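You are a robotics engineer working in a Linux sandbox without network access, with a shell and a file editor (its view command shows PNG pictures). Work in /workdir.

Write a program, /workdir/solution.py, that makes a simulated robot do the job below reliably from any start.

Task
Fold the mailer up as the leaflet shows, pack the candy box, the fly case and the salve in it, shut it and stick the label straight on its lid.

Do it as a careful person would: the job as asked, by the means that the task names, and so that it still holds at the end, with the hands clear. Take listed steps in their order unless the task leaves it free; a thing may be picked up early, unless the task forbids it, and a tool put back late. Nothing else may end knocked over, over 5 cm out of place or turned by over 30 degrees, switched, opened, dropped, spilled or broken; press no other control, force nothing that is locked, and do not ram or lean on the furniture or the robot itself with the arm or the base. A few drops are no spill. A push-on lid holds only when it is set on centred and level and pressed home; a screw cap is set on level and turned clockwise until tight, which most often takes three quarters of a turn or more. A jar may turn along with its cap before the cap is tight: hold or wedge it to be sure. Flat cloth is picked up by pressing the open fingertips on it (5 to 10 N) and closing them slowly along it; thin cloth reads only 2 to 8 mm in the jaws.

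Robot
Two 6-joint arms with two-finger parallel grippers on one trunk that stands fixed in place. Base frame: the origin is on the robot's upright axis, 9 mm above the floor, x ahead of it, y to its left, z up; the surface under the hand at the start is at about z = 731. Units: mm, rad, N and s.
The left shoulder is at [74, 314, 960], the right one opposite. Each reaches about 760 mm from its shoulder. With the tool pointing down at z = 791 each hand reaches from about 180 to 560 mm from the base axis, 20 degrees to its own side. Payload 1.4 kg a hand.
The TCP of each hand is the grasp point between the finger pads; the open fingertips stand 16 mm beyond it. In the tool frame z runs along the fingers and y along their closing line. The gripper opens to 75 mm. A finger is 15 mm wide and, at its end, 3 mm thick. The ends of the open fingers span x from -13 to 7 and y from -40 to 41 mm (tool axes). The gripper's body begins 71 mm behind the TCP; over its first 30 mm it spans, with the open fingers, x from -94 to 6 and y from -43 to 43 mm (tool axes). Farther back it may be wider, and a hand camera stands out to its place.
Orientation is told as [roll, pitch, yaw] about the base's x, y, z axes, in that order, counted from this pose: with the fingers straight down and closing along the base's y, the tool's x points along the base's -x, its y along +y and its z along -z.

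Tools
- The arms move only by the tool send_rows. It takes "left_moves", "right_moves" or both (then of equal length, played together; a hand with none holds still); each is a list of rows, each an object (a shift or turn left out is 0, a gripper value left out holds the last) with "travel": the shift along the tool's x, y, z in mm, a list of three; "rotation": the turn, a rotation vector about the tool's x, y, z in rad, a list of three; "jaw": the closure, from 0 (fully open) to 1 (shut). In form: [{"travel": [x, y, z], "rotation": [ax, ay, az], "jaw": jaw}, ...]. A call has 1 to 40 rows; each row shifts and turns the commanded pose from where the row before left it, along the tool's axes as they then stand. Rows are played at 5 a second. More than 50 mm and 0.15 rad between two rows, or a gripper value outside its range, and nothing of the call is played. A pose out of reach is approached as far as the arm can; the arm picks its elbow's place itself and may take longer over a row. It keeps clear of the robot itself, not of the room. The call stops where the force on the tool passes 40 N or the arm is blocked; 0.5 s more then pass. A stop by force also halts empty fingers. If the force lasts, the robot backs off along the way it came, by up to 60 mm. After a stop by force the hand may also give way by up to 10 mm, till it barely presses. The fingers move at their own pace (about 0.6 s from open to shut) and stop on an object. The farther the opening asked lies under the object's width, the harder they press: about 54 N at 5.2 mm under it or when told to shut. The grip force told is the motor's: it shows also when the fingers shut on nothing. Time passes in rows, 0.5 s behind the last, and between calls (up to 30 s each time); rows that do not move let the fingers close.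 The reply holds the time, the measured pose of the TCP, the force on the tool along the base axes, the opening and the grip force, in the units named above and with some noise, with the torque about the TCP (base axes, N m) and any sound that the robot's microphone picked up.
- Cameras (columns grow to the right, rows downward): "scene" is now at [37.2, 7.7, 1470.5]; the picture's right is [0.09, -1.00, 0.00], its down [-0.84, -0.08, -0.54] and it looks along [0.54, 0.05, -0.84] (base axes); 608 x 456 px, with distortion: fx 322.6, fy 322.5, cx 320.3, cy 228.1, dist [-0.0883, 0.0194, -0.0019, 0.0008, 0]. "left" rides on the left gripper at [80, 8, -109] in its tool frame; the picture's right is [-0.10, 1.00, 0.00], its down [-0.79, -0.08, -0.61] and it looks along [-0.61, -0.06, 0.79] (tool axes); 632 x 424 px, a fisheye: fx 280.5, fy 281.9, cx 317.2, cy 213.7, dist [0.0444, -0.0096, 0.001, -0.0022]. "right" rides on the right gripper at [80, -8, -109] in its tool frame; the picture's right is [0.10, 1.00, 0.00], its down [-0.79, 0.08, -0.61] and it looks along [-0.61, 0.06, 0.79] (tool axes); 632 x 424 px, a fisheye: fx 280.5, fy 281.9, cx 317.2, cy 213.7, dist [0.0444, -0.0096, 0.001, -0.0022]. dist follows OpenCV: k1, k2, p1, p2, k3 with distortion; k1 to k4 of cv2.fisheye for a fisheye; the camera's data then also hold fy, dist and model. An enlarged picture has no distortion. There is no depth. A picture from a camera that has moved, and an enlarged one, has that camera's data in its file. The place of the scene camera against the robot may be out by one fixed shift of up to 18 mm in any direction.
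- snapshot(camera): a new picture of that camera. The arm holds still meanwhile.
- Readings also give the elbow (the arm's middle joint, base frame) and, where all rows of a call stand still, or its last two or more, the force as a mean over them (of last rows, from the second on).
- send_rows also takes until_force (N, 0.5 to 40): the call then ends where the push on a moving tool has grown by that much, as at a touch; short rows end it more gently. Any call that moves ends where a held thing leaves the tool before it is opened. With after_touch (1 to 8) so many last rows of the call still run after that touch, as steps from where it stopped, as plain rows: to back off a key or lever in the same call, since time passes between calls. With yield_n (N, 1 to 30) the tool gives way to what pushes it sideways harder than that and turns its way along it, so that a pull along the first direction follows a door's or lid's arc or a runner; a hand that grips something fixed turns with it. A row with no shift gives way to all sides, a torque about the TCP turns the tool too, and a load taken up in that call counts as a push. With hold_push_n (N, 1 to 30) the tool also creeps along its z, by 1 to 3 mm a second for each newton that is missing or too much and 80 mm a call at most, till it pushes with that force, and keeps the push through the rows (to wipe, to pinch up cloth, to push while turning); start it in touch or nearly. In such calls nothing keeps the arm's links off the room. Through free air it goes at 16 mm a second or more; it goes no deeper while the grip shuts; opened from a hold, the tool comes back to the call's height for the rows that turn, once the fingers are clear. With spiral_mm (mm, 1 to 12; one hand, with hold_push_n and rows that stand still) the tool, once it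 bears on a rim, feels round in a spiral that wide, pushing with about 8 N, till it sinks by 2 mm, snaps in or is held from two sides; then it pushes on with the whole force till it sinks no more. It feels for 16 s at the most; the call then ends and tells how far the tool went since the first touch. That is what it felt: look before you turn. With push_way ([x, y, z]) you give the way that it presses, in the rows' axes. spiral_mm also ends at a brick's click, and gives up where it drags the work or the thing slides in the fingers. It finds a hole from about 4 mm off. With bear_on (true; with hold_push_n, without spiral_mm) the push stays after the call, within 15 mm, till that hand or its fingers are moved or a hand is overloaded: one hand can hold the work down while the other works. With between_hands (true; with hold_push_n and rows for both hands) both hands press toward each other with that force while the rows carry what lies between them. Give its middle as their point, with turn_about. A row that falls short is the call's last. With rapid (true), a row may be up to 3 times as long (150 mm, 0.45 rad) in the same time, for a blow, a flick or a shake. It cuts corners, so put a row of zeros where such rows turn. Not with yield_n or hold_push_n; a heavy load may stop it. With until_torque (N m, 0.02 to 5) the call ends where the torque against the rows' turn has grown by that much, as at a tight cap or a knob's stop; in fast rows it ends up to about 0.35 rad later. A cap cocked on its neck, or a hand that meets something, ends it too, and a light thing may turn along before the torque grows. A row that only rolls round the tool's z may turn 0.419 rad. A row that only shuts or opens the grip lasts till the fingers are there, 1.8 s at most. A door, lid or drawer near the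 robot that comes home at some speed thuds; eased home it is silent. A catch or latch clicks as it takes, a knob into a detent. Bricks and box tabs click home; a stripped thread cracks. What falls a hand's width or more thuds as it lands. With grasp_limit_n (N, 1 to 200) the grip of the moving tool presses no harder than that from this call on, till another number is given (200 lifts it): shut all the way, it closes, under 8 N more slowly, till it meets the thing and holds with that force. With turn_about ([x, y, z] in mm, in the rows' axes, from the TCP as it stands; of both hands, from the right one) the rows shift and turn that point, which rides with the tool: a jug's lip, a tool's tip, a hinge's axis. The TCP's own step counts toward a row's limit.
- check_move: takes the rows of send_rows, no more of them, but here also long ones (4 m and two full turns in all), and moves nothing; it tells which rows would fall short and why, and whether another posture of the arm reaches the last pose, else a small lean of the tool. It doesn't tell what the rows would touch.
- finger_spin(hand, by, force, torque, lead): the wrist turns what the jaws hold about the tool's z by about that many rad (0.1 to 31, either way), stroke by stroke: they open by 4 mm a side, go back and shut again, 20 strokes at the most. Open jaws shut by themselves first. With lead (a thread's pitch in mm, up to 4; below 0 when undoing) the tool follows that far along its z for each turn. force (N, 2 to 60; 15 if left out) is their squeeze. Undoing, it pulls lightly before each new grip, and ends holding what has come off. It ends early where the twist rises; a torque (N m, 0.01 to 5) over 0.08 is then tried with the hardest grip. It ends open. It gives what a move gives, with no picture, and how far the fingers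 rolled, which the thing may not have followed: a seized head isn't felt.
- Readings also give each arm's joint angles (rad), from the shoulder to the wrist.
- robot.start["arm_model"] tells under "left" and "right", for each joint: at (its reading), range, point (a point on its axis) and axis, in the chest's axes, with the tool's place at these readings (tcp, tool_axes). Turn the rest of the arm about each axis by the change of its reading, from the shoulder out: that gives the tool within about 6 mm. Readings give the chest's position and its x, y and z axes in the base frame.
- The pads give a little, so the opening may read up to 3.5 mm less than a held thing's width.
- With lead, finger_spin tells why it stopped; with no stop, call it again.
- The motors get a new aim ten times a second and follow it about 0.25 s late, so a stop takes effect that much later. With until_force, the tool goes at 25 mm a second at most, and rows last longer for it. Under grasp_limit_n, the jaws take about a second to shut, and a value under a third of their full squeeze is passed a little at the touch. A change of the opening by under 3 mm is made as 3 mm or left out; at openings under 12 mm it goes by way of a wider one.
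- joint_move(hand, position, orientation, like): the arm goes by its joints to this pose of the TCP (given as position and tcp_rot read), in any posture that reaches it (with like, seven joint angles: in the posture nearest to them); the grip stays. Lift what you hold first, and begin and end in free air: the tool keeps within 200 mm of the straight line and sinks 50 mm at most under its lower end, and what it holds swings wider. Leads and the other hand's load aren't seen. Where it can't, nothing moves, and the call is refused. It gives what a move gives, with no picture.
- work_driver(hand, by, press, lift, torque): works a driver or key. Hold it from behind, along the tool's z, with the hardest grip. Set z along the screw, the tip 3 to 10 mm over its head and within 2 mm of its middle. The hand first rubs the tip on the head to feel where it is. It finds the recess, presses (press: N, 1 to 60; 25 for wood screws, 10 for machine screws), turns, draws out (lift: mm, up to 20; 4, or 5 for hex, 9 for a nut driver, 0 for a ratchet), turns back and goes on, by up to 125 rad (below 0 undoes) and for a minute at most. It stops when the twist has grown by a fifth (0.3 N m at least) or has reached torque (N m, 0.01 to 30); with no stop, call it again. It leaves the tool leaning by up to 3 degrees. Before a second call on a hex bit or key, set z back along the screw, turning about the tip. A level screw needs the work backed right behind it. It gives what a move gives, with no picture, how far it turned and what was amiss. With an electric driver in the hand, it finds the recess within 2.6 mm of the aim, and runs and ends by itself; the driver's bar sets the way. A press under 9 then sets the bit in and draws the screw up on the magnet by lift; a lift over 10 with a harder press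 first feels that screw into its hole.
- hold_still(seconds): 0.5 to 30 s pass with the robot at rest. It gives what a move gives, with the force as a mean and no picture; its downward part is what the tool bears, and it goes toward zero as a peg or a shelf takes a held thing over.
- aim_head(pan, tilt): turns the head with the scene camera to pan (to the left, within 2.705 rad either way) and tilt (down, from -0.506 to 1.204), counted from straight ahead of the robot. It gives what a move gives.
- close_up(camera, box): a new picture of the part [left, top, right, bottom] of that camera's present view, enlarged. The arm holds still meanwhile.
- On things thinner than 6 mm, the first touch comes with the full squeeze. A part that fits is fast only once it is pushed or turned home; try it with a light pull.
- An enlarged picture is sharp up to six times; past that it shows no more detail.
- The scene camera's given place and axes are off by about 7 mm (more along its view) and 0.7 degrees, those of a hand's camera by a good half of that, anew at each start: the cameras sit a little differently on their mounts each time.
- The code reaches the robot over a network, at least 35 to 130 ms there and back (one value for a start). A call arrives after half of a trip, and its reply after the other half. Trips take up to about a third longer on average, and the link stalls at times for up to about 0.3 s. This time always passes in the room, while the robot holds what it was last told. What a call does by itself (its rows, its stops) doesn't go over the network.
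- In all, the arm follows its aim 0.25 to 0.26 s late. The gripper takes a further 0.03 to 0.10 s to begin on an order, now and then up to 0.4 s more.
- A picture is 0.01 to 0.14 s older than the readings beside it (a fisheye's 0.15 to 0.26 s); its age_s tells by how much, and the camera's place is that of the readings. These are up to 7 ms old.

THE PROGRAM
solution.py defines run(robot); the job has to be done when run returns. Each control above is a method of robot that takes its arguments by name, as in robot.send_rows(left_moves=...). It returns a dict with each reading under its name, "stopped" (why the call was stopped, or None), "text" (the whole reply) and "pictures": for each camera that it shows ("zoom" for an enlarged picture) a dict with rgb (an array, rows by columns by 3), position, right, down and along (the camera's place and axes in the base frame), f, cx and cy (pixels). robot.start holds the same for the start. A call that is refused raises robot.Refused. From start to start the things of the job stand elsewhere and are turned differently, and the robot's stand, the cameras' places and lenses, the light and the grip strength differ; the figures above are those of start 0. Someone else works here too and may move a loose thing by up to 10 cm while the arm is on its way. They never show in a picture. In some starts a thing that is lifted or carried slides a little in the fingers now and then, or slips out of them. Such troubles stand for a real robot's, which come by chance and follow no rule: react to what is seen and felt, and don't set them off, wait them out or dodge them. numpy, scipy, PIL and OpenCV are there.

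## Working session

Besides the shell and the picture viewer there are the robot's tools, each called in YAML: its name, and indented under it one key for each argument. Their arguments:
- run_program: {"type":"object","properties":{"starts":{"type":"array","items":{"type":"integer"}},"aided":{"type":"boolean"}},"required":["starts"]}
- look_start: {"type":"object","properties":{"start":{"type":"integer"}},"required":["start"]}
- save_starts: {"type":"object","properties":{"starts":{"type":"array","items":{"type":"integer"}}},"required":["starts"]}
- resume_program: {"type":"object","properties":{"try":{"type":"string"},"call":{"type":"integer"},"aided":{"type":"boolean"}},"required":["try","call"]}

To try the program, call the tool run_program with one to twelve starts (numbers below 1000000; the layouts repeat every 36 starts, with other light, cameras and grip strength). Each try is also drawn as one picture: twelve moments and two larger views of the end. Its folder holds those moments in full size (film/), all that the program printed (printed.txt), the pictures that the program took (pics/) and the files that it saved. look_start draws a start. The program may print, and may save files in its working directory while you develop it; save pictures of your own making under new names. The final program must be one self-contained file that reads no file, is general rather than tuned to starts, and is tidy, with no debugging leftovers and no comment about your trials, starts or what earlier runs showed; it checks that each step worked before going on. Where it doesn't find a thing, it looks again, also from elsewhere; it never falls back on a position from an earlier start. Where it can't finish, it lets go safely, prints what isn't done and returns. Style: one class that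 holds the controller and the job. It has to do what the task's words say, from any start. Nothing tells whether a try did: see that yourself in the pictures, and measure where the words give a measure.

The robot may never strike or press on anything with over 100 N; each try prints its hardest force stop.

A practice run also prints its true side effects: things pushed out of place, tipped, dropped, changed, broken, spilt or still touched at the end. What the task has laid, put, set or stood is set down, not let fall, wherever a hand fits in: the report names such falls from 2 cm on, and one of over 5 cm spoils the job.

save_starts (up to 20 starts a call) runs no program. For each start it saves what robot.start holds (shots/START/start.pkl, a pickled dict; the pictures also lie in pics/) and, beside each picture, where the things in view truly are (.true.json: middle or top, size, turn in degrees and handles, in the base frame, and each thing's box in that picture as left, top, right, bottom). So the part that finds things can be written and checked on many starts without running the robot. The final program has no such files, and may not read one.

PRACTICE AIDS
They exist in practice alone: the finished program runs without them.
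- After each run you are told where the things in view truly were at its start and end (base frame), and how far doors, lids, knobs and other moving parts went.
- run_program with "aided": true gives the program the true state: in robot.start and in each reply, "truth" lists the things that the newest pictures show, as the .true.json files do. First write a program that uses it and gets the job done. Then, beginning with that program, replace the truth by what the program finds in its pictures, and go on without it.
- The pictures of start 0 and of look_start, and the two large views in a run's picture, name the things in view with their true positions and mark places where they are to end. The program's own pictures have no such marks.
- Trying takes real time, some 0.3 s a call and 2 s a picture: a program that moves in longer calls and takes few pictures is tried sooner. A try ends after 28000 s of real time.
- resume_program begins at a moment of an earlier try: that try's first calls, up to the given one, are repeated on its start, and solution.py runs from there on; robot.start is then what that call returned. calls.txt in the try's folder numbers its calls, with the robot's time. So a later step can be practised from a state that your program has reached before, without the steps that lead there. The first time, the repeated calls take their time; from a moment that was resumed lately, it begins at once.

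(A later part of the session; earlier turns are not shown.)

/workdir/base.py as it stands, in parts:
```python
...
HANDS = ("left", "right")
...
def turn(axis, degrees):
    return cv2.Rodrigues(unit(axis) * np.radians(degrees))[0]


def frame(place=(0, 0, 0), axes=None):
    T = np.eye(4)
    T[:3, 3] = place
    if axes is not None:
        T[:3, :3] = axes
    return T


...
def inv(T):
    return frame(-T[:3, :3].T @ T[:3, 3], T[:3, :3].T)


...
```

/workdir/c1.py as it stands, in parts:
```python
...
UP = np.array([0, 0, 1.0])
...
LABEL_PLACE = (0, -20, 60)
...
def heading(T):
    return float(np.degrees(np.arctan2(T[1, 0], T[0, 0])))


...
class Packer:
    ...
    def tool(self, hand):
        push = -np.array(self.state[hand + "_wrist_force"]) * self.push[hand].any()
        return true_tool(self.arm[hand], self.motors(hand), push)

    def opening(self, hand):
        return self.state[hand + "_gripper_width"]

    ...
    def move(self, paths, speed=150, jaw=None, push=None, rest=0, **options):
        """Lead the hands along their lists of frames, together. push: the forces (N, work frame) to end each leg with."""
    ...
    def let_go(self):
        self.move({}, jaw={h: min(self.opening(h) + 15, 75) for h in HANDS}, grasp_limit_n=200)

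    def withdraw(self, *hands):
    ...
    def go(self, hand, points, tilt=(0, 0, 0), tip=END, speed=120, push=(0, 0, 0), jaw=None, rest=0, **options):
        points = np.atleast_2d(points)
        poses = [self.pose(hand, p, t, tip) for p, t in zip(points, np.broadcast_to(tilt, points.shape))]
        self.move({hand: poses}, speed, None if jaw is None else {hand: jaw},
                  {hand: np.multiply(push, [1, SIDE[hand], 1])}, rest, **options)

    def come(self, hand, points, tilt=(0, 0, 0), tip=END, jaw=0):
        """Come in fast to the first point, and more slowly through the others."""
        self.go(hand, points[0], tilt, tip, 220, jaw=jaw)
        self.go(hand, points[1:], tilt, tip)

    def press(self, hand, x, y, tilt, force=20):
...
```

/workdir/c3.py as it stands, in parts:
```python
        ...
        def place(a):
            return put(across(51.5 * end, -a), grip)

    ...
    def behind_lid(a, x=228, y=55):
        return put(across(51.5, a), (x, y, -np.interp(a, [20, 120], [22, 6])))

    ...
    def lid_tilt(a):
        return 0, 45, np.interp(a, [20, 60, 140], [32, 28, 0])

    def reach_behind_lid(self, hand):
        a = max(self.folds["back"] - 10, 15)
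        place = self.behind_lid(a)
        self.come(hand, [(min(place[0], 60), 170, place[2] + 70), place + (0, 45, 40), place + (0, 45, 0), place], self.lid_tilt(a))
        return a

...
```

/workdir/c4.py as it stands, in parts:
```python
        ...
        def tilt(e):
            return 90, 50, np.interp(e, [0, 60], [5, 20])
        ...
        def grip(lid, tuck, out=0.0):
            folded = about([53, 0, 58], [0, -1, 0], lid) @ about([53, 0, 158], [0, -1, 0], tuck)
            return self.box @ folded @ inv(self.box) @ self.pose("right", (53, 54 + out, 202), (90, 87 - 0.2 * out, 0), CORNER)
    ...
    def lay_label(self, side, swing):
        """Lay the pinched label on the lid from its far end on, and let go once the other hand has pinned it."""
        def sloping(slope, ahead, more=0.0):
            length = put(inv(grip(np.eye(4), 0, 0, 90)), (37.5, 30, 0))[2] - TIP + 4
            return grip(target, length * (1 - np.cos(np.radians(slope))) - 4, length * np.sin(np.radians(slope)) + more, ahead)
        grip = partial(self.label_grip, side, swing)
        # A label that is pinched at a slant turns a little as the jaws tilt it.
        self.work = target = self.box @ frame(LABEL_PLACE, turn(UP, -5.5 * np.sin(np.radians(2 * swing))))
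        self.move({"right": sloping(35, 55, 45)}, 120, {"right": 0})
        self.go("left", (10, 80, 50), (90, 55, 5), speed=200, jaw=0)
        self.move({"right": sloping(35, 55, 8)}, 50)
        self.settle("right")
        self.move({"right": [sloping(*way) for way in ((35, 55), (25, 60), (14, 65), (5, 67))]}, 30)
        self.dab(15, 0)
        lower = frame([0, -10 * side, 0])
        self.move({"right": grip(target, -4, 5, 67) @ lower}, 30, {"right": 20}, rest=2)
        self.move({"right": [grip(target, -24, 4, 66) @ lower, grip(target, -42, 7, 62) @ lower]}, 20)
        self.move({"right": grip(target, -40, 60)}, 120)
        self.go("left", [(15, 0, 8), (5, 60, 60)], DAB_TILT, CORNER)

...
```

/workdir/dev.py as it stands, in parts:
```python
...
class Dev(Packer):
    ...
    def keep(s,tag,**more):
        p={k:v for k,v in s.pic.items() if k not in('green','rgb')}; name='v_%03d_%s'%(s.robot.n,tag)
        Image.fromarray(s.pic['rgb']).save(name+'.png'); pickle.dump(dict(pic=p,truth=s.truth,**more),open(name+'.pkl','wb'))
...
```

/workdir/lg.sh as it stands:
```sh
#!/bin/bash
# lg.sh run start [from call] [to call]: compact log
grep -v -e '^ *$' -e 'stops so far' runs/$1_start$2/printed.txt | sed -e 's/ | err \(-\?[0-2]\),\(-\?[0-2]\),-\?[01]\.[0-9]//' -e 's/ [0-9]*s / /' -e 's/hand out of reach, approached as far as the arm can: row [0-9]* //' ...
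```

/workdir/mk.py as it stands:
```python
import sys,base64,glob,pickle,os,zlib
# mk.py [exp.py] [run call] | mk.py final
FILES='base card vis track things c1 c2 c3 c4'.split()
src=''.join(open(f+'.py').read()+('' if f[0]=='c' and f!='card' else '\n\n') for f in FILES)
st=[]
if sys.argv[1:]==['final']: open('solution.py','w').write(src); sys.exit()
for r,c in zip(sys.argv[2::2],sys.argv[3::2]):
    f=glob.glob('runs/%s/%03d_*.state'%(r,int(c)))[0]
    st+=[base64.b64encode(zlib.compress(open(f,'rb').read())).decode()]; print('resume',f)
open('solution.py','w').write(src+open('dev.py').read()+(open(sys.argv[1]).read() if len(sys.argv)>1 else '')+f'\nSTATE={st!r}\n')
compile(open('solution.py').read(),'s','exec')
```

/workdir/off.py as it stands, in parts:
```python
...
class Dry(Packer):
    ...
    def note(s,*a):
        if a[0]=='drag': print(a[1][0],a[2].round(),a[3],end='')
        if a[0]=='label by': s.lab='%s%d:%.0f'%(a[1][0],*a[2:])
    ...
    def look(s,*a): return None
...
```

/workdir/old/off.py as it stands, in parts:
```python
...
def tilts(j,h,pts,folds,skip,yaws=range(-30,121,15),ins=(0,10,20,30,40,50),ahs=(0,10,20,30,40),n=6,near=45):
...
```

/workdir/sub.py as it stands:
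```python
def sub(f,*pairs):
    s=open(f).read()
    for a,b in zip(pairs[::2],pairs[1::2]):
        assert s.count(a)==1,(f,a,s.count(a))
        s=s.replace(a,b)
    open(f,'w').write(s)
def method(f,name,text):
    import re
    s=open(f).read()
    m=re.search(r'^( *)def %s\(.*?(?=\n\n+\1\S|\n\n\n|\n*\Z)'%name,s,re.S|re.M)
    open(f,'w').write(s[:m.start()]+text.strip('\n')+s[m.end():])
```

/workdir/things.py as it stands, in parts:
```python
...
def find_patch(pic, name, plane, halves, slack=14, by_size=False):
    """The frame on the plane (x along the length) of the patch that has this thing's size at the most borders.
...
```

```bash
cd /workdir && for d in runs/09[12]_start*; do grep -h "  ! " $d/printed.txt | grep -v "heard\|out of reach" | while read -r a n rest; do echo "${d#runs/} $n $(awk -v n=$n '$1==n{print $2}' $d/trace.txt) $rest"; done; done | cut -c1-150 | head -50; ./lg.sh 092 7 150 260;  awk '$1>=203 && $1<=230' runs/092_start7/trace.txt | cut -c1-160
```

```text
091_start1 287 nudge_walls:4 the right forearm leant on something, up to 4 N
091_start16 313 nudge_walls:4 the right forearm leant on something, up to 4 N
091_start9 252 nudge_walls:4 the right forearm leant on something, up to 4 N
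092_start14 258 nudge_walls:4 the right forearm leant on something, up to 5 N
092_start22 437 nudge_walls:4 the right forearm leant on something, up to 5 N
092_start23 309 nudge_walls:4 the right forearm leant on something, up to 5 N
092_start33 249 nudge_walls:4 the right forearm leant on something, up to 5 N
092_start9 252 nudge_walls:4 the right forearm leant on something, up to 4 N
[154 raise_inner_l] Lt=8~0 Li=67~76 at 432,136,1
  # first -22 19
[167 crease_wall_-] F=25~25 Li=67~77 at 433,140,2
  # first 43 11
[180 crease_wall_1] B=20~20 at 435,144,2
[202 bend_front] F=88~88 Lfe=-14~-14 Rfe=-14~-15 tilt21 at 438,144,2
  STOP 207 ['come:840', 'go:834', 'move:734', 'play:1828'] stopped in row 11 (right hand): the force on the tool passed its limit at 40 N (the readings are from after the
  ! 209 left (row 18: joint 4 at its end (1 is at the shoulder); short by 3.0 mm and 0.0 rad)
[212 lift_back] F=85~82 Li=67~77 | err -6,-1,0.1 tilt18 at 430,147,1
[229 lift_back] B=39~39 at 431,149,2
[256 bend_back] B=90~91 Lbe=-17~-18 Rbe~-17 at 432,149,2
203 lift_back:2 L 21,27,109 e -1,2,-1 F -6,1,-1 w0.0 | B=20
204 lift_back:2 L 22,6,9 e -2,3,-1 F 0,0,2 w0.0 | B=19 x=428 z=749 tilt=5
205 pin:1 L 7,22,9 e 7,2,8 F -2,2,27 w0.0 | x=426 z=744 tilt=0
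206 reach_behind_lid:3 R 59,172,97 e -1,2,2 F -4,2,2 w0.0 | 
208 let_go:1 L 7,18,7 e -2,-0,-0 F 1,-0,0 w15.0  R 230,104,40 e -0,1,-1 F -1,1,-0 w15.0 | y=151
209 withdraw:5 L -189,259,251 e 0,-3,4 F -3,-1,-3 w15.0  R -217,536,247 e -1,-1,0 F 4,1,2 w15.0 | F=85 x=428 z=761 tilt=18
213 lift_back:2 L 21,25,111 e -1,0,1 F -6,1,0 w0.0 | 
214 lift_back:2 L 23,4,10 e -1,1,-0 F -0,-0,2 w0.0 | x=425 z=746 tilt=1
215 pin:1 L 12,19,13 e 12,-1,11 F 0,2,27 w0.0 | x=423 z=744
216 reach_behind_lid:3 R 59,171,95 e -1,1,1 F -4,2,2 w0.0 | 
217 reach_behind_lid:3 R 234,63,30 e 6,8,6 F -8,5,4 w0.0 | B=17
218 lift_back:4 R 223,66,57 e 6,11,-8 F 3,2,-2 w0.0 | B=26
219 lift_back:4 R 222,65,62 e 5,10,-3 F 3,2,-1 w0.0 | lid=2
220 lift_back:4 R 197,64,96 e 1,9,-6 F 2,1,-1 w0.0 | B=38 lid=5 y=153
221 lift_back:4 R 199,64,99 e 3,9,-4 F 8,-0,-1 w0.0 | 
222 lift_back:4 R 162,65,124 e -5,10,-10 F 2,4,-1 w0.0 | B=51 lid=8
223 lift_back:4 R 121,65,141 e -10,10,-17 F 0,4,-2 w0.0 | B=66
224 lift_back:4 R 82,64,153 e -9,9,-19 F 9,-2,-2 w0.0 | B=82
226 leave_lid:1 R 214,60,89 e 8,5,1 F 6,-3,-1 w0.0 | B=39 lid=1
227 leave_lid:2 R 203,165,109 e -3,0,-9 F -1,0,-1 w0.0 | 
228 withdraw:5 L -183,258,246 e -0,0,-1 F -2,-3,-3 w0.0  R -203,542,247 e 1,0,-0 F 4,0,2 w0.0 | 
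230 bend_back:3 L -41,189,122 e -1,0,-1 F -2,-0,0 w49.6 | 
```

```bash
cd /workdir && cat > /tmp/p.py <<'EOF'
from sub import *
sub('c1.py','''        self.move({}, jaw={h: min(self.opening(h) + 15, 75) for h in HANDS}, grasp_limit_n=200)
''','''        """Open the jaws a little where they are, and wide on the way up, as springy card would cling between them."""
        self.move({}, jaw={h: self.opening(h) + 25 for h in HANDS}, grasp_limit_n=200)
        self.move({h: frame(15 * UP) @ self.goal[h] for h in HANDS}, 20, dict.fromkeys(HANDS, 75), rest=3)
''')
sub('c3.py','''        place = self.behind_lid(a)
        self.come(hand, [(min(place[0], 60), 170, place[2] + 70), place + (0, 45, 40), place + (0, 45, 0), place], self.lid_tilt(a))
''','''        place, tilt = self.behind_lid(a), self.lid_tilt(a)
        steep = 0, np.interp(a, [15, 28], [25, 45]), tilt[2]
        way = [(min(place[0], 60), 170, place[2] + 70), place + (0, 45, 40), place + (0, 45, 0), place]
        self.come(hand, way, [tilt, steep, steep, tilt])
''')
sub('c1.py','''        self.go(hand, points[0], tilt, tip, 220, jaw=jaw)
        self.go(hand, points[1:], tilt, tip)
''','''        tilts = np.broadcast_to(tilt, np.shape(points))
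        self.go(hand, points[0], tilts[0], tip, 220, jaw=jaw)
        self.go(hand, points[1:], tilts[1:], tip)
''')
sub('c4.py','''        # A label that is pinched at a slant turns a little as the jaws tilt it.
        self.work = target = self.box @ frame(LABEL_PLACE, turn(UP, -5.5 * np.sin(np.radians(2 * swing))))
        self.move({"right": sloping(35, 55, 45)}, 120, {"right": 0})
''','''        self.work = self.box @ frame(LABEL_PLACE)
        self.move({"right": grip(self.work, 0, 85, 70)}, 120, {"right": 0}, rest=2)
        held = self.tool("right") @ inv(grip(np.eye(4), -4, 0, 90))
        pic = self.look(held[:3, 3], 70)
        slid = find_patch({**pic, "T": pic["T"] @ held}, "label", np.eye(4), (85, 85))
        self.note("held", None if slid is None else (slid[:2, 3], round(heading(slid), 1)))
        self.keep("held", held=held)  # DEV
        # A label that is pinched at a slant turns a little as the jaws tilt it.
        target = self.work @ (frame(axes=turn(UP, -5.5 * np.sin(np.radians(2 * swing)))) if slid is None else inv(slid))
        self.move({"right": sloping(35, 55, 45)}, 120)
''')
EOF
PYTHONPATH=. python3 /tmp/p.py && cat off.py | head -70; cat e.py
```

```text
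import os,pickle,glob,sys,itertools,time
FILES='base card vis track things c1 c2 c3 c4'.split()
def source(): return ''.join(open(f+'.py').read()+('' if f[0]=='c' and f!='card' else '\n\n') for f in FILES)
exec(compile(source(),'SRC','exec'))
np.set_printoptions(precision=1,suppress=True,linewidth=200)
from scipy.spatial import cKDTree
LONG={'F':'front','B':'back','lid':'lid','tuck':'tuck',**{a+k:b+' '+v for a,b in (('L','left'),('R','right')) for k,v in dict(fe='front ear',be='back ear',w='wing',o='outer',t='top',i='inner').items()}}
SH={v:k for k,v in LONG.items()}
LAY=pickle.load(open('lay.pkl','rb'))
START=pickle.load(open('shots/0/start.pkl','rb'))
class Rb:
    start=START; Refused=KeyError
    def __getattr__(s,k): return lambda **kw: START
class Dry(Packer):
    "records per step: worst reach miss, arm-arm gap, obstacle gap, balls in box frame"
    def __init__(s,x=440,y=0,a=0,lay=None,z=741):
        Packer.__init__(s,Rb()); s.log={}; s.lay=lay; s.begin('init'); s.move(PARK); s.adrift=False
        if lay is not None:
            l=LAY[lay]; t=l['T']['label']; s.leaflet=l['leaf']; s.table=l['E']; s.feeder=frame(t['centre'],turn(UP,t['yaw']+90)); z=l['box'][2,3]
        s.box=s.work=frame([x,y,z],turn(UP,a)); s.log={}
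    def begin(s,n): s.cur=s.log.setdefault(n,dict(miss=0,gap=99,obs=99,balls=[],rows=0))
    def note(s,*a):
        if a[0]=='drag': print(a[1][0],a[2].round(),a[3],end='')
        if a[0]=='label by': s.lab='%s%d:%.0f'%(a[1][0],*a[2:])
    def find(s,n):
        t=LAY[s.lay]['T'][n]; return s.__dict__.setdefault('moved',{}).get(n,frame(t['centre'],turn(UP,t['yaw']+90*(n=='label'))))
    def drag(s,n,thing,taken):
        Packer.drag(s,n,thing,taken); s.moved[n]=frame(put(s.goal['left'],END)-60*UP,thing[:3,:3])
    def look(s,*a): return None
    def hand_view(s,h): return 1
    def patch_near(s,pic,n,p,*a): return s.find(n) if pic else frame(p)
    def pack(s,n,t): s.w=GOODS[n][0]; Packer.pack(s,n,t)
    def opening(s,h): return s.__dict__.get('w',1)
    def place_box(s,room): Packer.place_box(s,room); s.where(room)
    def where(s,room): print('(%.0f,%.0f,%.0f|%.0f)'%(*s.box[:2,3],heading(s.box),s.drawbacks([s.box],room)[0]),end='')
    def aim(s,h): return (s.q[h],s.goal[h],s.push[h])
    def play(s,plan,jaw,rest=0,**k):
        c=s.cur; n=len(next(iter(plan.values()))); c['rows']+=n+3+rest
        B={h:arm_balls(s.arm[h],s.q[h]) for h in HANDS}
        f=sys._getframe()
        while f.f_code.co_name in('play','move','go','come','sweep','bend','press','hold'): f=f.f_back
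        for i in range(n-1,-1,-2):
            for h in plan:
                q,g,p=plan[h][i]; B[h]=b=arm_balls(s.arm[h],q); D=inv(g)@true_tool(s.arm[h],q,p)
                m=np.hypot(np.linalg.norm(D[:3,3]),57*np.linalg.norm(rotvec(D))); o=s.clearance(b)
                if m>c['miss']: c['miss']=m; c['miss@']=(h[0],f.f_lineno)
                if o<c['obs']: c['obs']=o; c['obs@']=(h[0],f.f_lineno)
                c['balls'].append(np.c_[put(inv(s.box),b[:,:3]),b[:,3]])
            g=ball_gap(*B.values())
            if g<c['gap']: c['gap']=g; c['gap@']=f.f_lineno
    def bend(s,hand,place,angles,tilt,*a,**k): s.sweep(hand,place,angles,tilt); s.cur['rows']+=3*len(angles)
    def settle(s,*a): pass
    def reaches(s,*a): return True
    def anchor(s): pass
    def tool(s,h): return s.goal[h]
    def attempt(s,e,step,*a):
        s.begin(step.__name__+''.join(str(x)[0] for x in a if not isinstance(x,np.ndarray))); Packer.attempt(s,e,step,*a); s.clicks=1
    def survey(s,e): s.folds.update(e)
    def wait(s,t): s.cur['rows']+=5*t
    def report(s,miss=3,gap=5,obs=5): return ' '.join(n+':'+','.join('%s%.0f'%(k[0],c[k]) for k,bad in (('miss',c['miss']>miss),('gap',c['gap']<gap),('obs',c['obs']<obs)) if bad) for n,c in s.log.items() if c['miss']>miss or c['gap']<gap or c['obs']<obs)
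def exp(j):
    hand='right' if j.locked else 'left'
    outer, top, inner = (f"{hand} {wall}" for wall in ("outer", "top", "inner"))
    for _ in range(2):
        j.clicks=0; j.attempt({outer: 90, top: 85, inner: 94}, j.seat_tab, hand)
        if j.folds[outer]>80: j.attempt({outer: 90, top: 87, inner: 92}, j.press_top, hand); return
        j.attempt({outer: 52, top: 50, inner: 68}, j.crease_top, hand)
```

```bash
cd /workdir && python3 mk.py; grep -n "come(" c3.py c4.py | grep -v "\[" 
```

```text
c3.py:160:        self.come(hand, way_in, np.add(tilt(0), (0, 0, 0.6 * out * (end > 0))))
```

run_program:
  starts: [29,23,35,40,48,38,39,41,43,44,54,56]
  aided: true

```text
start 29: the program ran to its end; ended at 1230 s after 737 calls; force stops 0; side effects: none; picture: runs/093_start29/film.png
truly, at the start (base frame, mm): mailer middle [408.0, -18.0, 734.0], turned -73.0 degrees; candy box middle [336.0, 391.0, 741.0], turned 1.0 degrees; mailer inside top [412.0, -16.0, 735.0], turned -73.0 degrees; fly case middle [482.0, 298.0, 741.0], turned -116.0 degrees; salve middle [434.0, 437.0, 741.0], turned -89.0 degrees; label middle [574.0, -238.0, 807.0], turned -118.0 degrees; mailer left inner wall middle [354.0, 161.0, 734.0], turned to -0.0 degrees (shut 90.0, open 0.0); mailer left wall top middle [363.0, 131.0, 734.0], turned to -0.0 degrees (shut 90.0, open 0.0); mailer left outer wall middle [372.0, 100.0, 734.0], turned to -0.0 degrees (shut 90.0, open 0.0); mailer left front ear middle [300.0, 67.0, 734.0], turned to -0.0 degrees (shut 90.0, open 0.0); mailer left back ear middle [451.0, 113.0, 734.0], turned to 0.0 degrees (shut 90.0, open 0.0); mailer left lid wing middle [531.0, 128.0, 734.0], turned to 0.0 degrees (shut 90.0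, open 0.0); mailer right front ear middle [365.0, -148.0, 734.0], turned to -0.0 degrees (shut 90.0, open 0.0); mailer right inner wall middle [462.0, -196.0, 734.0], turned to -0.0 degrees (shut 90.0, open 0.0); mailer right wall top middle [453.0, -166.0, 734.0], turned to -0.0 degrees (shut 90.0, open 0.0); mailer front wall middle [331.0, -41.0, 734.0], turned to 0.0 degrees (shut 90.0, open 0.0)
truly, at the end (base frame, mm): mailer middle [411.0, 65.0, 734.0], turned -95.0 degrees; candy box middle [420.0, 37.0, 744.0], turned -96.0 degrees; fly case middle [420.0, 65.0, 761.0], turned -95.0 degrees; label middle [418.0, 42.0, 791.0], turned -94.0 degrees; mailer left wall top middle [418.0, 155.0, 792.0], turned to 85.5 degrees (shut 90.0, open 0.0); mailer left front ear middle [389.0, 157.0, 761.0], turned to 89.4 degrees (shut 90.0, open 0.0); mailer left outer wall middle [419.0, 158.0, 763.0], turned to 89.5 degrees (shut 90.0, open 0.0); mailer left inner wall middle [418.0, 151.0, 764.0], turned to 93.7 degrees (shut 90.0, open 0.0); mailer left lid wing middle [419.0, 144.0, 768.0], turned to 97.2 degrees (shut 90.0, open 0.0); mailer front wall middle [359.0, 69.0, 762.0], turned to 89.3 degrees (shut 90.0, open 0.0); mailer tuck flap middle [362.0, 69.0, 761.0], turned to 88.0 degrees (shut 90.0, open 0.0); mailer lid middle [411.0, 65.0, 789.0], turned to 91.5 degrees (shut 90.0, open 0.0); mailer leaflet middle [648.0, 451.0, 865.0], turned -84.0 degrees
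truly, parts that move: mailer left inner wall turns from 90 (shut) to 0 (open) degrees: -0 at the start, -0 to 125.8 on the way, 93.7 at the end; mailer left wall top turns from 90 (shut) to 0 (open) degrees: -0 at the start, -0 to 93.9 on the way, 85.5 at the end; mailer left outer wall turns from 90 (shut) to 0 (open) degrees: -0 at the start, -0 to 90.5 on the way, 89.5 at the end; mailer left front ear turns from 90 (shut) to 0 (open) degrees: -0 at the start, -27.9 to 153.2 on the way, 89.4 at the end; mailer left back ear turns from 90 (shut) to 0 (open) degrees: 0 at the start, -14.1 to 158.5 on the way, 89.5 at the end; mailer left lid wing turns from 90 (shut) to 0 (open) degrees: 0 at the start, -1.3 to 165.3 on the way, 97.2 at the end; mailer right front ear turns from 90 (shut) to 0 (open) degrees: -0 at the start, -27.9 to 163.9 on the way, 89.4 at the end; mailer right inner wall turns from 90 (shut) to 0 (open) degrees: -0 at the start, -1.9 to 123.1 on the way, 89.8 at the end

start 23: the program ran to its end; ended at 1344 s after 841 calls; force stops 0; side effects: none; picture: runs/093_start23/film.png
truly, at the start (base frame, mm): mailer middle [459.0, -22.0, 748.0], turned -72.0 degrees; candy box middle [525.0, 254.0, 755.0], turned 19.0 degrees; mailer inside top [463.0, -21.0, 750.0], turned -72.0 degrees; fly case middle [348.0, 304.0, 755.0], turned 93.0 degrees; salve middle [494.0, 386.0, 755.0], turned 110.0 degrees; label middle [599.0, -354.0, 822.0], turned -39.0 degrees; mailer front wall middle [383.0, -47.0, 748.0], turned to 0.0 degrees (shut 90.0, open 0.0); mailer left front ear middle [349.0, 60.0, 748.0], turned to -0.0 degrees (shut 90.0, open 0.0); mailer right front ear middle [419.0, -154.0, 748.0], turned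 to -0.0 degrees (shut 90.0, open 0.0); mailer left outer wall middle [421.0, 94.0, 748.0], turned to -0.0 degrees (shut 90.0, open 0.0); mailer right outer wall middle [497.0, -139.0, 748.0], turned to -0.0 degrees (shut 90.0, open 0.0); mailer left wall top middle [411.0, 125.0, 748.0], turned to -0.0 degrees (shut 90.0, open 0.0); mailer right wall top middle [507.0, -169.0, 748.0], turned to -0.0 degrees (shut 90.0, open 0.0); mailer left inner wall middle [401.0, 155.0, 748.0], turned to -0.0 degrees (shut 90.0, open 0.0); mailer back wall middle [536.0, 3.0, 748.0], turned to -0.0 degrees (shut 90.0, open 0.0); mailer right inner wall middle [517.0, -199.0, 748.0], turned to -0.0 degrees (shut 90.0, open 0.0)
truly, at the end (base frame, mm): mailer middle [438.0, 38.0, 748.0], turned -78.0 degrees; candy box middle [456.0, 14.0, 758.0], turned -77.0 degrees; fly case middle [444.0, 45.0, 775.0], turned 103.0 degrees; label middle [441.0, 18.0, 806.0], turned -78.0 degrees; mailer left wall top middle [418.0, 126.0, 806.0], turned to 88.2 degrees (shut 90.0, open 0.0); mailer left front ear middle [390.0, 119.0, 776.0], turned to 89.4 degrees (shut 90.0, open 0.0); mailer left outer wall middle [418.0, 129.0, 777.0], turned to 89.5 degrees (shut 90.0, open 0.0); mailer left inner wall middle [419.0, 122.0, 778.0], turned to 91.0 degrees (shut 90.0, open 0.0); mailer left lid wing middle [421.0, 117.0, 783.0], turned to 92.4 degrees (shut 90.0, open 0.0); mailer leaflet middle [665.0, 448.0, 879.0], turned -76.0 degrees; label feeder middle [627.0, -318.0, 784.0], turned -39.0 degrees; mailer right front ear middle [428.0, -57.0, 776.0], turned to 89.8 degrees (shut 90.0, open 0.0); mailer right wall top middle [457.0, -51.0, 806.0], turned to 91.1 degrees (shut 90.0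, open 0.0); mailer lid middle [438.0, 38.0, 804.0], turned to 91.5 degrees (shut 90.0, open 0.0); mailer right outer wall middle [458.0, -54.0, 777.0], turned to 89.5 degrees (shut 90.0, open 0.0); mailer front wall middle [387.0, 26.0, 777.0], turned to 89.3 degrees (shut 90.0, open 0.0)
truly, parts that move: mailer front wall turns from 90 (shut) to 0 (open) degrees: 0 at the start, 0 to 144.4 on the way, 89.3 at the end; mailer left front ear turns from 90 (shut) to 0 (open) degrees: -0 at the start, -22.6 to 151.4 on the way, 89.4 at the end; mailer right front ear turns from 90 (shut) to 0 (open) degrees: -0 at the start, -22.6 to 164.7 on the way, 89.8 at the end; mailer left outer wall turns from 90 (shut) to 0 (open) degrees: -0 at the start, -0 to 90.5 on the way, 89.5 at the end; mailer right outer wall turns from 90 (shut) to 0 (open) degrees: -0 at the start, -0 to 90.5 on the way, 89.5 at the end; mailer left wall top turns from 90 (shut) to 0 (open) degrees: -0 at the start, -0 to 93.1 on the way, 88.2 at the end; mailer right wall top turns from 90 (shut) to 0 (open) degrees: -0 at the start, -0 to 111.7 on the way, 91.1 at the end; mailer left inner wall turns from 90 (shut) to 0 (open) degrees: -0 at the start, -9.9 to 122.2 on the way, 91 at the end

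start 35: the program ran to its end; ended at 1296 s after 769 calls; force stops 0; side effects: none; picture: runs/093_start35/film.png
truly, at the start (base frame, mm): mailer middle [383.0, 83.0, 747.0], turned -121.0 degrees; candy box middle [484.0, 330.0, 754.0], turned -31.0 degrees; mailer inside top [386.0, 81.0, 748.0], turned -121.0 degrees; fly case middle [344.0, 369.0, 754.0], turned 175.0 degrees; salve middle [464.0, 450.0, 754.0], turned -63.0 degrees; label middle [484.0, -276.0, 821.0], turned -74.0 degrees; mailer right outer wall middle [320.0, -21.0, 747.0], turned to -0.0 degrees (shut 90.0, open 0.0); mailer right wall top middle [303.0, -49.0, 747.0], turned to -0.0 degrees (shut 90.0, open 0.0); mailer right front ear middle [257.0, 28.0, 747.0], turned to -0.0 degrees (shut 90.0, open 0.0); mailer right inner wall middle [287.0, -76.0, 747.0], turned to -0.0 degrees (shut 90.0, open 0.0); mailer right back ear middle [393.0, -54.0, 747.0], turned to 0.0 degrees (shut 90.0, open 0.0); mailer front wall middle [314.0, 125.0, 747.0], turned to 0.0 degrees (shut 90.0, open 0.0); mailer left front ear middle [373.0, 221.0, 747.0], turned to -0.0 degrees (shut 90.0, open 0.0); mailer back wall middle [452.0, 42.0, 747.0], turned to -0.0 degrees (shut 90.0, open 0.0); mailer right lid wing middle [466.0, -87.0, 747.0], turned to 0.0 degrees (shut 90.0, open 0.0); mailer left outer wall middle [446.0, 188.0, 747.0], turned to -0.0 degrees (shut 90.0, open 0.0)
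truly, at the end (base frame, mm): mailer middle [453.0, 60.0, 747.0], turned -91.0 degrees; candy box middle [466.0, 29.0, 757.0], turned -90.0 degrees; fly case middle [457.0, 60.0, 774.0], turned 90.0 degrees; label middle [461.0, 39.0, 805.0], turned -92.0 degrees; label feeder middle [528.0, -263.0, 783.0], turned -74.0 degrees; mailer left wall top middle [455.0, 150.0, 805.0], turned to 84.6 degrees (shut 90.0, open 0.0); mailer left front ear middle [426.0, 151.0, 775.0], turned to 89.4 degrees (shut 90.0, open 0.0); mailer left outer wall middle [456.0, 154.0, 776.0], turned to 89.5 degrees (shut 90.0, open 0.0); mailer left inner wall middle [455.0, 146.0, 777.0], turned to 94.7 degrees (shut 90.0, open 0.0); mailer left lid wing middle [456.0, 139.0, 782.0], turned to 97.0 degrees (shut 90.0, open 0.0); mailer front wall middle [401.0, 61.0, 776.0], turned to 89.3 degrees (shut 90.0, open 0.0); mailer tuck flap middle [404.0, 61.0, 775.0], turned to 88.1 degrees (shut 90.0, open 0.0); mailer lid middle [454.0, 60.0, 803.0], turned to 91.5 degrees (shut 90.0, open 0.0)
truly, parts that move: mailer right outer wall turns from 90 (shut) to 0 (open) degrees: -0 at the start, -0 to 90.6 on the way, 89.5 at the end; mailer right wall top turns from 90 (shut) to 0 (open) degrees: -0 at the start, -0 to 94 on the way, 88.3 at the end; mailer right front ear turns from 90 (shut) to 0 (open) degrees: -0 at the start, -27.9 to 164.2 on the way, 89.4 at the end; mailer right inner wall turns from 90 (shut) to 0 (open) degrees: -0 at the start, -0.4 to 122.8 on the way, 91 at the end; mailer right back ear turns from 90 (shut) to 0 (open) degrees: 0 at the start, -31.5 to 166.4 on the way, 89.5 at the end; mailer front wall turns from 90 (shut) to 0 (open) degrees: 0 at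 the start, 0 to 146.9 on the way, 89.3 at the end; mailer left front ear turns from 90 (shut) to 0 (open) degrees: -0 at the start, -27.9 to 155.3 on the way, 89.4 at the end; mailer back wall turns from 90 (shut) to 0 (open) degrees: -0 at the start, -0.1 to 149.2 on the way, 91.2 at the end

start 40: the program ran to its end; ended at 1296 s after 758 calls; force stops 0; side effects: none; picture: runs/093_start40/film.png
truly, at the start (base frame, mm): mailer middle [414.0, 31.0, 747.0], turned -102.0 degrees; candy box middle [530.0, 332.0, 754.0], turned 128.0 degrees; mailer inside top [418.0, 30.0, 748.0], turned -102.0 degrees; fly case middle [339.0, 345.0, 754.0], turned -138.0 degrees; salve middle [320.0, 243.0, 754.0], turned 101.0 degrees; label middle [468.0, -217.0, 821.0], turned -122.0 degrees; mailer left inner wall middle [452.0, 214.0, 747.0], turned to -0.0 degrees (shut 90.0, open 0.0); mailer left wall top middle [445.0, 183.0, 747.0], turned to -0.0 degrees (shut 90.0, open 0.0); mailer left front ear middle [359.0, 157.0, 747.0], turned to -0.0 degrees (shut 90.0, open 0.0); mailer left outer wall middle [439.0, 151.0, 747.0], turned to -0.0 degrees (shut 90.0, open 0.0); mailer left back ear middle [514.0, 126.0, 747.0], turned to 0.0 degrees (shut 90.0, open 0.0); label feeder middle [506.0, -241.0, 783.0], turned -122.0 degrees; mailer front wall middle [336.0, 47.0, 747.0], turned to 0.0 degrees (shut 90.0, open 0.0); mailer right inner wall middle [377.0, -151.0, 747.0], turned to -0.0 degrees (shut 90.0, open 0.0); mailer leaflet middle [691.0, 355.0, 878.0], turned -96.0 degrees; mailer right wall top middle [383.0, -120.0, 747.0], turned to -0.0 degrees (shut 90.0, open 0.0)
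truly, at the end (base frame, mm): mailer middle [439.0, 73.0, 747.0], turned -94.0 degrees; candy box middle [449.0, 44.0, 757.0], turned 88.0 degrees; mailer inside top [443.0, 73.0, 748.0], turned -94.0 degrees; fly case middle [442.0, 71.0, 774.0], turned 86.0 degrees; salve middle [451.0, 114.0, 757.0], turned 53.0 degrees; label middle [446.0, 50.0, 805.0], turned -93.0 degrees; mailer left wall top middle [445.0, 163.0, 805.0], turned to 84.4 degrees (shut 90.0, open 0.0); mailer left front ear middle [415.0, 165.0, 775.0], turned to 89.4 degrees (shut 90.0, open 0.0); label feeder middle [506.0, -241.0, 783.0], turned -122.0 degrees; mailer left outer wall middle [445.0, 167.0, 776.0], turned to 89.5 degrees (shut 90.0, open 0.0); mailer left inner wall middle [444.0, 160.0, 777.0], turned to 94.8 degrees (shut 90.0, open 0.0); mailer left lid wing middle [445.0, 153.0, 782.0], turned to 97.0 degrees (shut 90.0, open 0.0); mailer front wall middle [387.0, 77.0, 776.0], turned to 89.3 degrees (shut 90.0, open 0.0); mailer tuck flap middle [390.0, 76.0, 775.0], turned to 88.0 degrees (shut 90.0, open 0.0); mailer lid middle [439.0, 73.0, 803.0], turned to 91.5 degrees (shut 90.0, open 0.0)
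truly, parts that move: mailer left inner wall turns from 90 (shut) to 0 (open) degrees: -0 at the start, -0 to 132.9 on the way, 94.8 at the end; mailer left wall top turns from 90 (shut) to 0 (open) degrees: -0 at the start, -0 to 95.5 on the way, 84.4 at the end; mailer left front ear turns from 90 (shut) to 0 (open) degrees: -0 at the start, -33.4 to 154.5 on the way, 89.4 at the end; mailer left outer wall turns from 90 (shut) to 0 (open) degrees: -0 at the start, -0 to 90.5 on the way, 89.5 at the end; mailer left back ear turns from 90 (shut) to 0 (open) degrees: 0 at the start, -18.1 to 152.9 on the way, 89.5 at the end; mailer front wall turns from 90 (shut) to 0 (open) degrees: 0 at the start, 0 to 148.3 on the way, 89.3 at the end; mailer right inner wall turns from 90 (shut) to 0 (open) degrees: -0 at the start, -0 to 125.5 on the way, 91.6 at the end; mailer right wall top turns from 90 (shut) to 0 (open) degrees: -0 at the start, -0 to 94.1 on the way, 87.7 at the end

start 48: the program ran to its end; ended at 1366 s after 849 calls; force stops 0; side effects: none; picture: runs/093_start48/film.png
truly, at the start (base frame, mm): mailer middle [359.0, -144.0, 735.0], turned 32.0 degrees; candy box middle [579.0, 344.0, 742.0], turned 101.0 degrees; mailer inside top [356.0, -140.0, 737.0], turned 32.0 degrees; fly case middle [452.0, 378.0, 742.0], turned 75.0 degrees; salve middle [391.0, 224.0, 742.0], turned 124.0 degrees; label middle [237.0, -380.0, 809.0], turned -90.0 degrees; mailer front wall middle [401.0, -211.0, 735.0], turned to 0.0 degrees (shut 90.0, open 0.0); mailer back wall middle [316.0, -75.0, 735.0], turned to -0.0 degrees (shut 90.0, open 0.0); mailer left outer wall middle [255.0, -209.0, 735.0], turned to -0.0 degrees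 (shut 90.0, open 0.0); mailer left front ear middle [306.0, -270.0, 735.0], turned to -0.0 degrees (shut 90.0, open 0.0); mailer right front ear middle [496.0, -151.0, 735.0], turned to -0.0 degrees (shut 90.0, open 0.0); mailer right outer wall middle [462.0, -78.0, 735.0], turned to -0.0 degrees (shut 90.0, open 0.0); mailer left back ear middle [221.0, -137.0, 735.0], turned to 0.0 degrees (shut 90.0, open 0.0); mailer left wall top middle [228.0, -226.0, 735.0], turned to -0.0 degrees (shut 90.0, open 0.0); mailer right back ear middle [412.0, -17.0, 735.0], turned to 0.0 degrees (shut 90.0, open 0.0); mailer right wall top middle [490.0, -61.0, 735.0], turned to -0.0 degrees (shut 90.0, open 0.0)
truly, at the end (base frame, mm): mailer middle [439.0, 43.0, 735.0], turned -91.0 degrees; candy box middle [450.0, 18.0, 745.0], turned 89.0 degrees; fly case middle [447.0, 47.0, 762.0], turned 89.0 degrees; label middle [442.0, 30.0, 793.0], turned -89.0 degrees; label feeder middle [289.0, -371.0, 771.0], turned -91.0 degrees; mailer left wall top middle [441.0, 133.0, 794.0], turned to 83.8 degrees (shut 90.0, open 0.0); mailer left front ear middle [412.0, 134.0, 763.0], turned to 89.4 degrees (shut 90.0, open 0.0); mailer left outer wall middle [441.0, 137.0, 764.0], turned to 89.5 degrees (shut 90.0, open 0.0); mailer left inner wall middle [441.0, 130.0, 766.0], turned to 95.4 degrees (shut 90.0, open 0.0); mailer left lid wing middle [442.0, 122.0, 770.0], turned to 98.2 degrees (shut 90.0, open 0.0); mailer right wall top middle [437.0, -47.0, 793.0], turned to 89.3 degrees (shut 90.0, open 0.0); mailer front wall middle [387.0, 44.0, 764.0], turned to 89.3 degrees (shut 90.0, open 0.0); mailer right front ear middle [407.0, -46.0, 763.0], turned to 89.4 degrees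 (shut 90.0, open 0.0); mailer tuck flap middle [390.0, 44.0, 763.0], turned to 88.0 degrees (shut 90.0, open 0.0)
truly, parts that move: mailer front wall turns from 90 (shut) to 0 (open) degrees: 0 at the start, 0 to 146.9 on the way, 89.3 at the end; mailer back wall turns from 90 (shut) to 0 (open) degrees: -0 at the start, -0 to 154.4 on the way, 91.2 at the end; mailer left outer wall turns from 90 (shut) to 0 (open) degrees: -0 at the start, -0 to 90.5 on the way, 89.5 at the end; mailer left front ear turns from 90 (shut) to 0 (open) degrees: -0 at the start, -27.9 to 154.7 on the way, 89.4 at the end; mailer right front ear turns from 90 (shut) to 0 (open) degrees: -0 at the start, -27.9 to 164.9 on the way, 89.4 at the end; mailer right outer wall turns from 90 (shut) to 0 (open) degrees: -0 at the start, -0 to 90.5 on the way, 89.5 at the end; mailer left back ear turns from 90 (shut) to 0 (open) degrees: 0 at the start, -23.8 to 172 on the way, 89.5 at the end; mailer left wall top turns from 90 (shut) to 0 (open) degrees: -0 at the start, -0 to 94.7 on the way, 83.8 at the end

start 38: the program ran to its end; ended at 1230 s after 781 calls; force stops 2, the hardest at 67 N; side effects: none; picture: runs/093_start38/film.png
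truly, at the start (base frame, mm): mailer middle [307.0, 38.0, 741.0], turned -93.0 degrees; candy box middle [430.0, 409.0, 748.0], turned -62.0 degrees; mailer inside top [311.0, 38.0, 743.0], turned -93.0 degrees; fly case middle [444.0, 262.0, 748.0], turned -171.0 degrees; salve middle [282.0, 352.0, 748.0], turned -90.0 degrees; label middle [338.0, -286.0, 815.0], turned -66.0 degrees; mailer right front ear middle [223.0, -70.0, 741.0], turned to -0.0 degrees (shut 90.0, open 0.0); mailer right outer wall middle [302.0, -84.0, 741.0], turned to -0.0 degrees (shut 90.0, open 0.0); mailer front wall middle [227.0, 42.0, 741.0], turned to 0.0 degrees (shut 90.0, open 0.0); mailer right wall top middle [301.0, -116.0, 741.0], turned to -0.0 degrees (shut 90.0, open 0.0); mailer right back ear middle [381.0, -78.0, 741.0], turned to 0.0 degrees (shut 90.0, open 0.0); mailer right inner wall middle [299.0, -148.0, 741.0], turned to -0.0 degrees (shut 90.0, open 0.0); mailer left inner wall middle [316.0, 224.0, 741.0], turned to -0.0 degrees (shut 90.0, open 0.0); mailer back wall middle [388.0, 35.0, 741.0], turned to -0.0 degrees (shut 90.0, open 0.0); mailer left wall top middle [314.0, 193.0, 741.0], turned to -0.0 degrees (shut 90.0, open 0.0); mailer left outer wall middle [313.0, 161.0, 741.0], turned to -0.0 degrees (shut 90.0, open 0.0)
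truly, at the end (base frame, mm): mailer middle [483.0, 50.0, 741.0], turned -78.0 degrees; candy box middle [482.0, 24.0, 751.0], turned -82.0 degrees; mailer inside top [487.0, 50.0, 743.0], turned -78.0 degrees; fly case middle [476.0, 52.0, 768.0], turned 99.0 degrees; salve middle [473.0, 91.0, 751.0], turned -111.0 degrees; label middle [356.0, -303.0, 815.0], turned -62.0 degrees; label feeder middle [396.0, -282.0, 777.0], turned -62.0 degrees; mailer left wall top middle [464.0, 138.0, 800.0], turned to 83.4 degrees (shut 90.0, open 0.0); mailer left lid wing middle [463.0, 128.0, 811.0], turned to 92.9 degrees (shut 90.0, open 0.0); mailer leaflet middle [593.0, 483.0, 872.0], turned -82.0 degrees; mailer left front ear middle [436.0, 131.0, 768.0], turned to 89.5 degrees (shut 90.0, open 0.0); mailer left outer wall middle [463.0, 141.0, 771.0], turned to 89.6 degrees (shut 90.0, open 0.0); mailer left inner wall middle [465.0, 134.0, 772.0], turned to 95.8 degrees (shut 90.0, open 0.0); mailer tuck flap middle [429.0, 38.0, 854.0], turned to 43.8 degrees (shut 90.0, open 0.0)
truly, parts that move: mailer right front ear turns from 90 (shut) to 0 (open) degrees: -0 at the start, -38.6 to 163.7 on the way, 89.5 at the end; mailer right outer wall turns from 90 (shut) to 0 (open) degrees: -0 at the start, -0 to 90.5 on the way, 89.5 at the end; mailer front wall turns from 90 (shut) to 0 (open) degrees: 0 at the start, 0 to 149.5 on the way, 91 at the end; mailer right wall top turns from 90 (shut) to 0 (open) degrees: -0 at the start, -0 to 93.5 on the way, 87.9 at the end; mailer right back ear turns from 90 (shut) to 0 (open) degrees: 0 at the start, -31.9 to 156.2 on the way, 89.5 at the end; mailer right inner wall turns from 90 (shut) to 0 (open) degrees: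 -0 at the start, -0.3 to 130.9 on the way, 91.3 at the end; mailer left inner wall turns from 90 (shut) to 0 (open) degrees: -0 at the start, -0.8 to 132.7 on the way, 95.8 at the end; mailer back wall turns from 90 (shut) to 0 (open) degrees: -0 at the start, -0.1 to 149.3 on the way, 91.3 at the end

start 39: the program ran to its end; ended at 1258 s after 728 calls; force stops 0; side effects: none; picture: runs/093_start39/film.png
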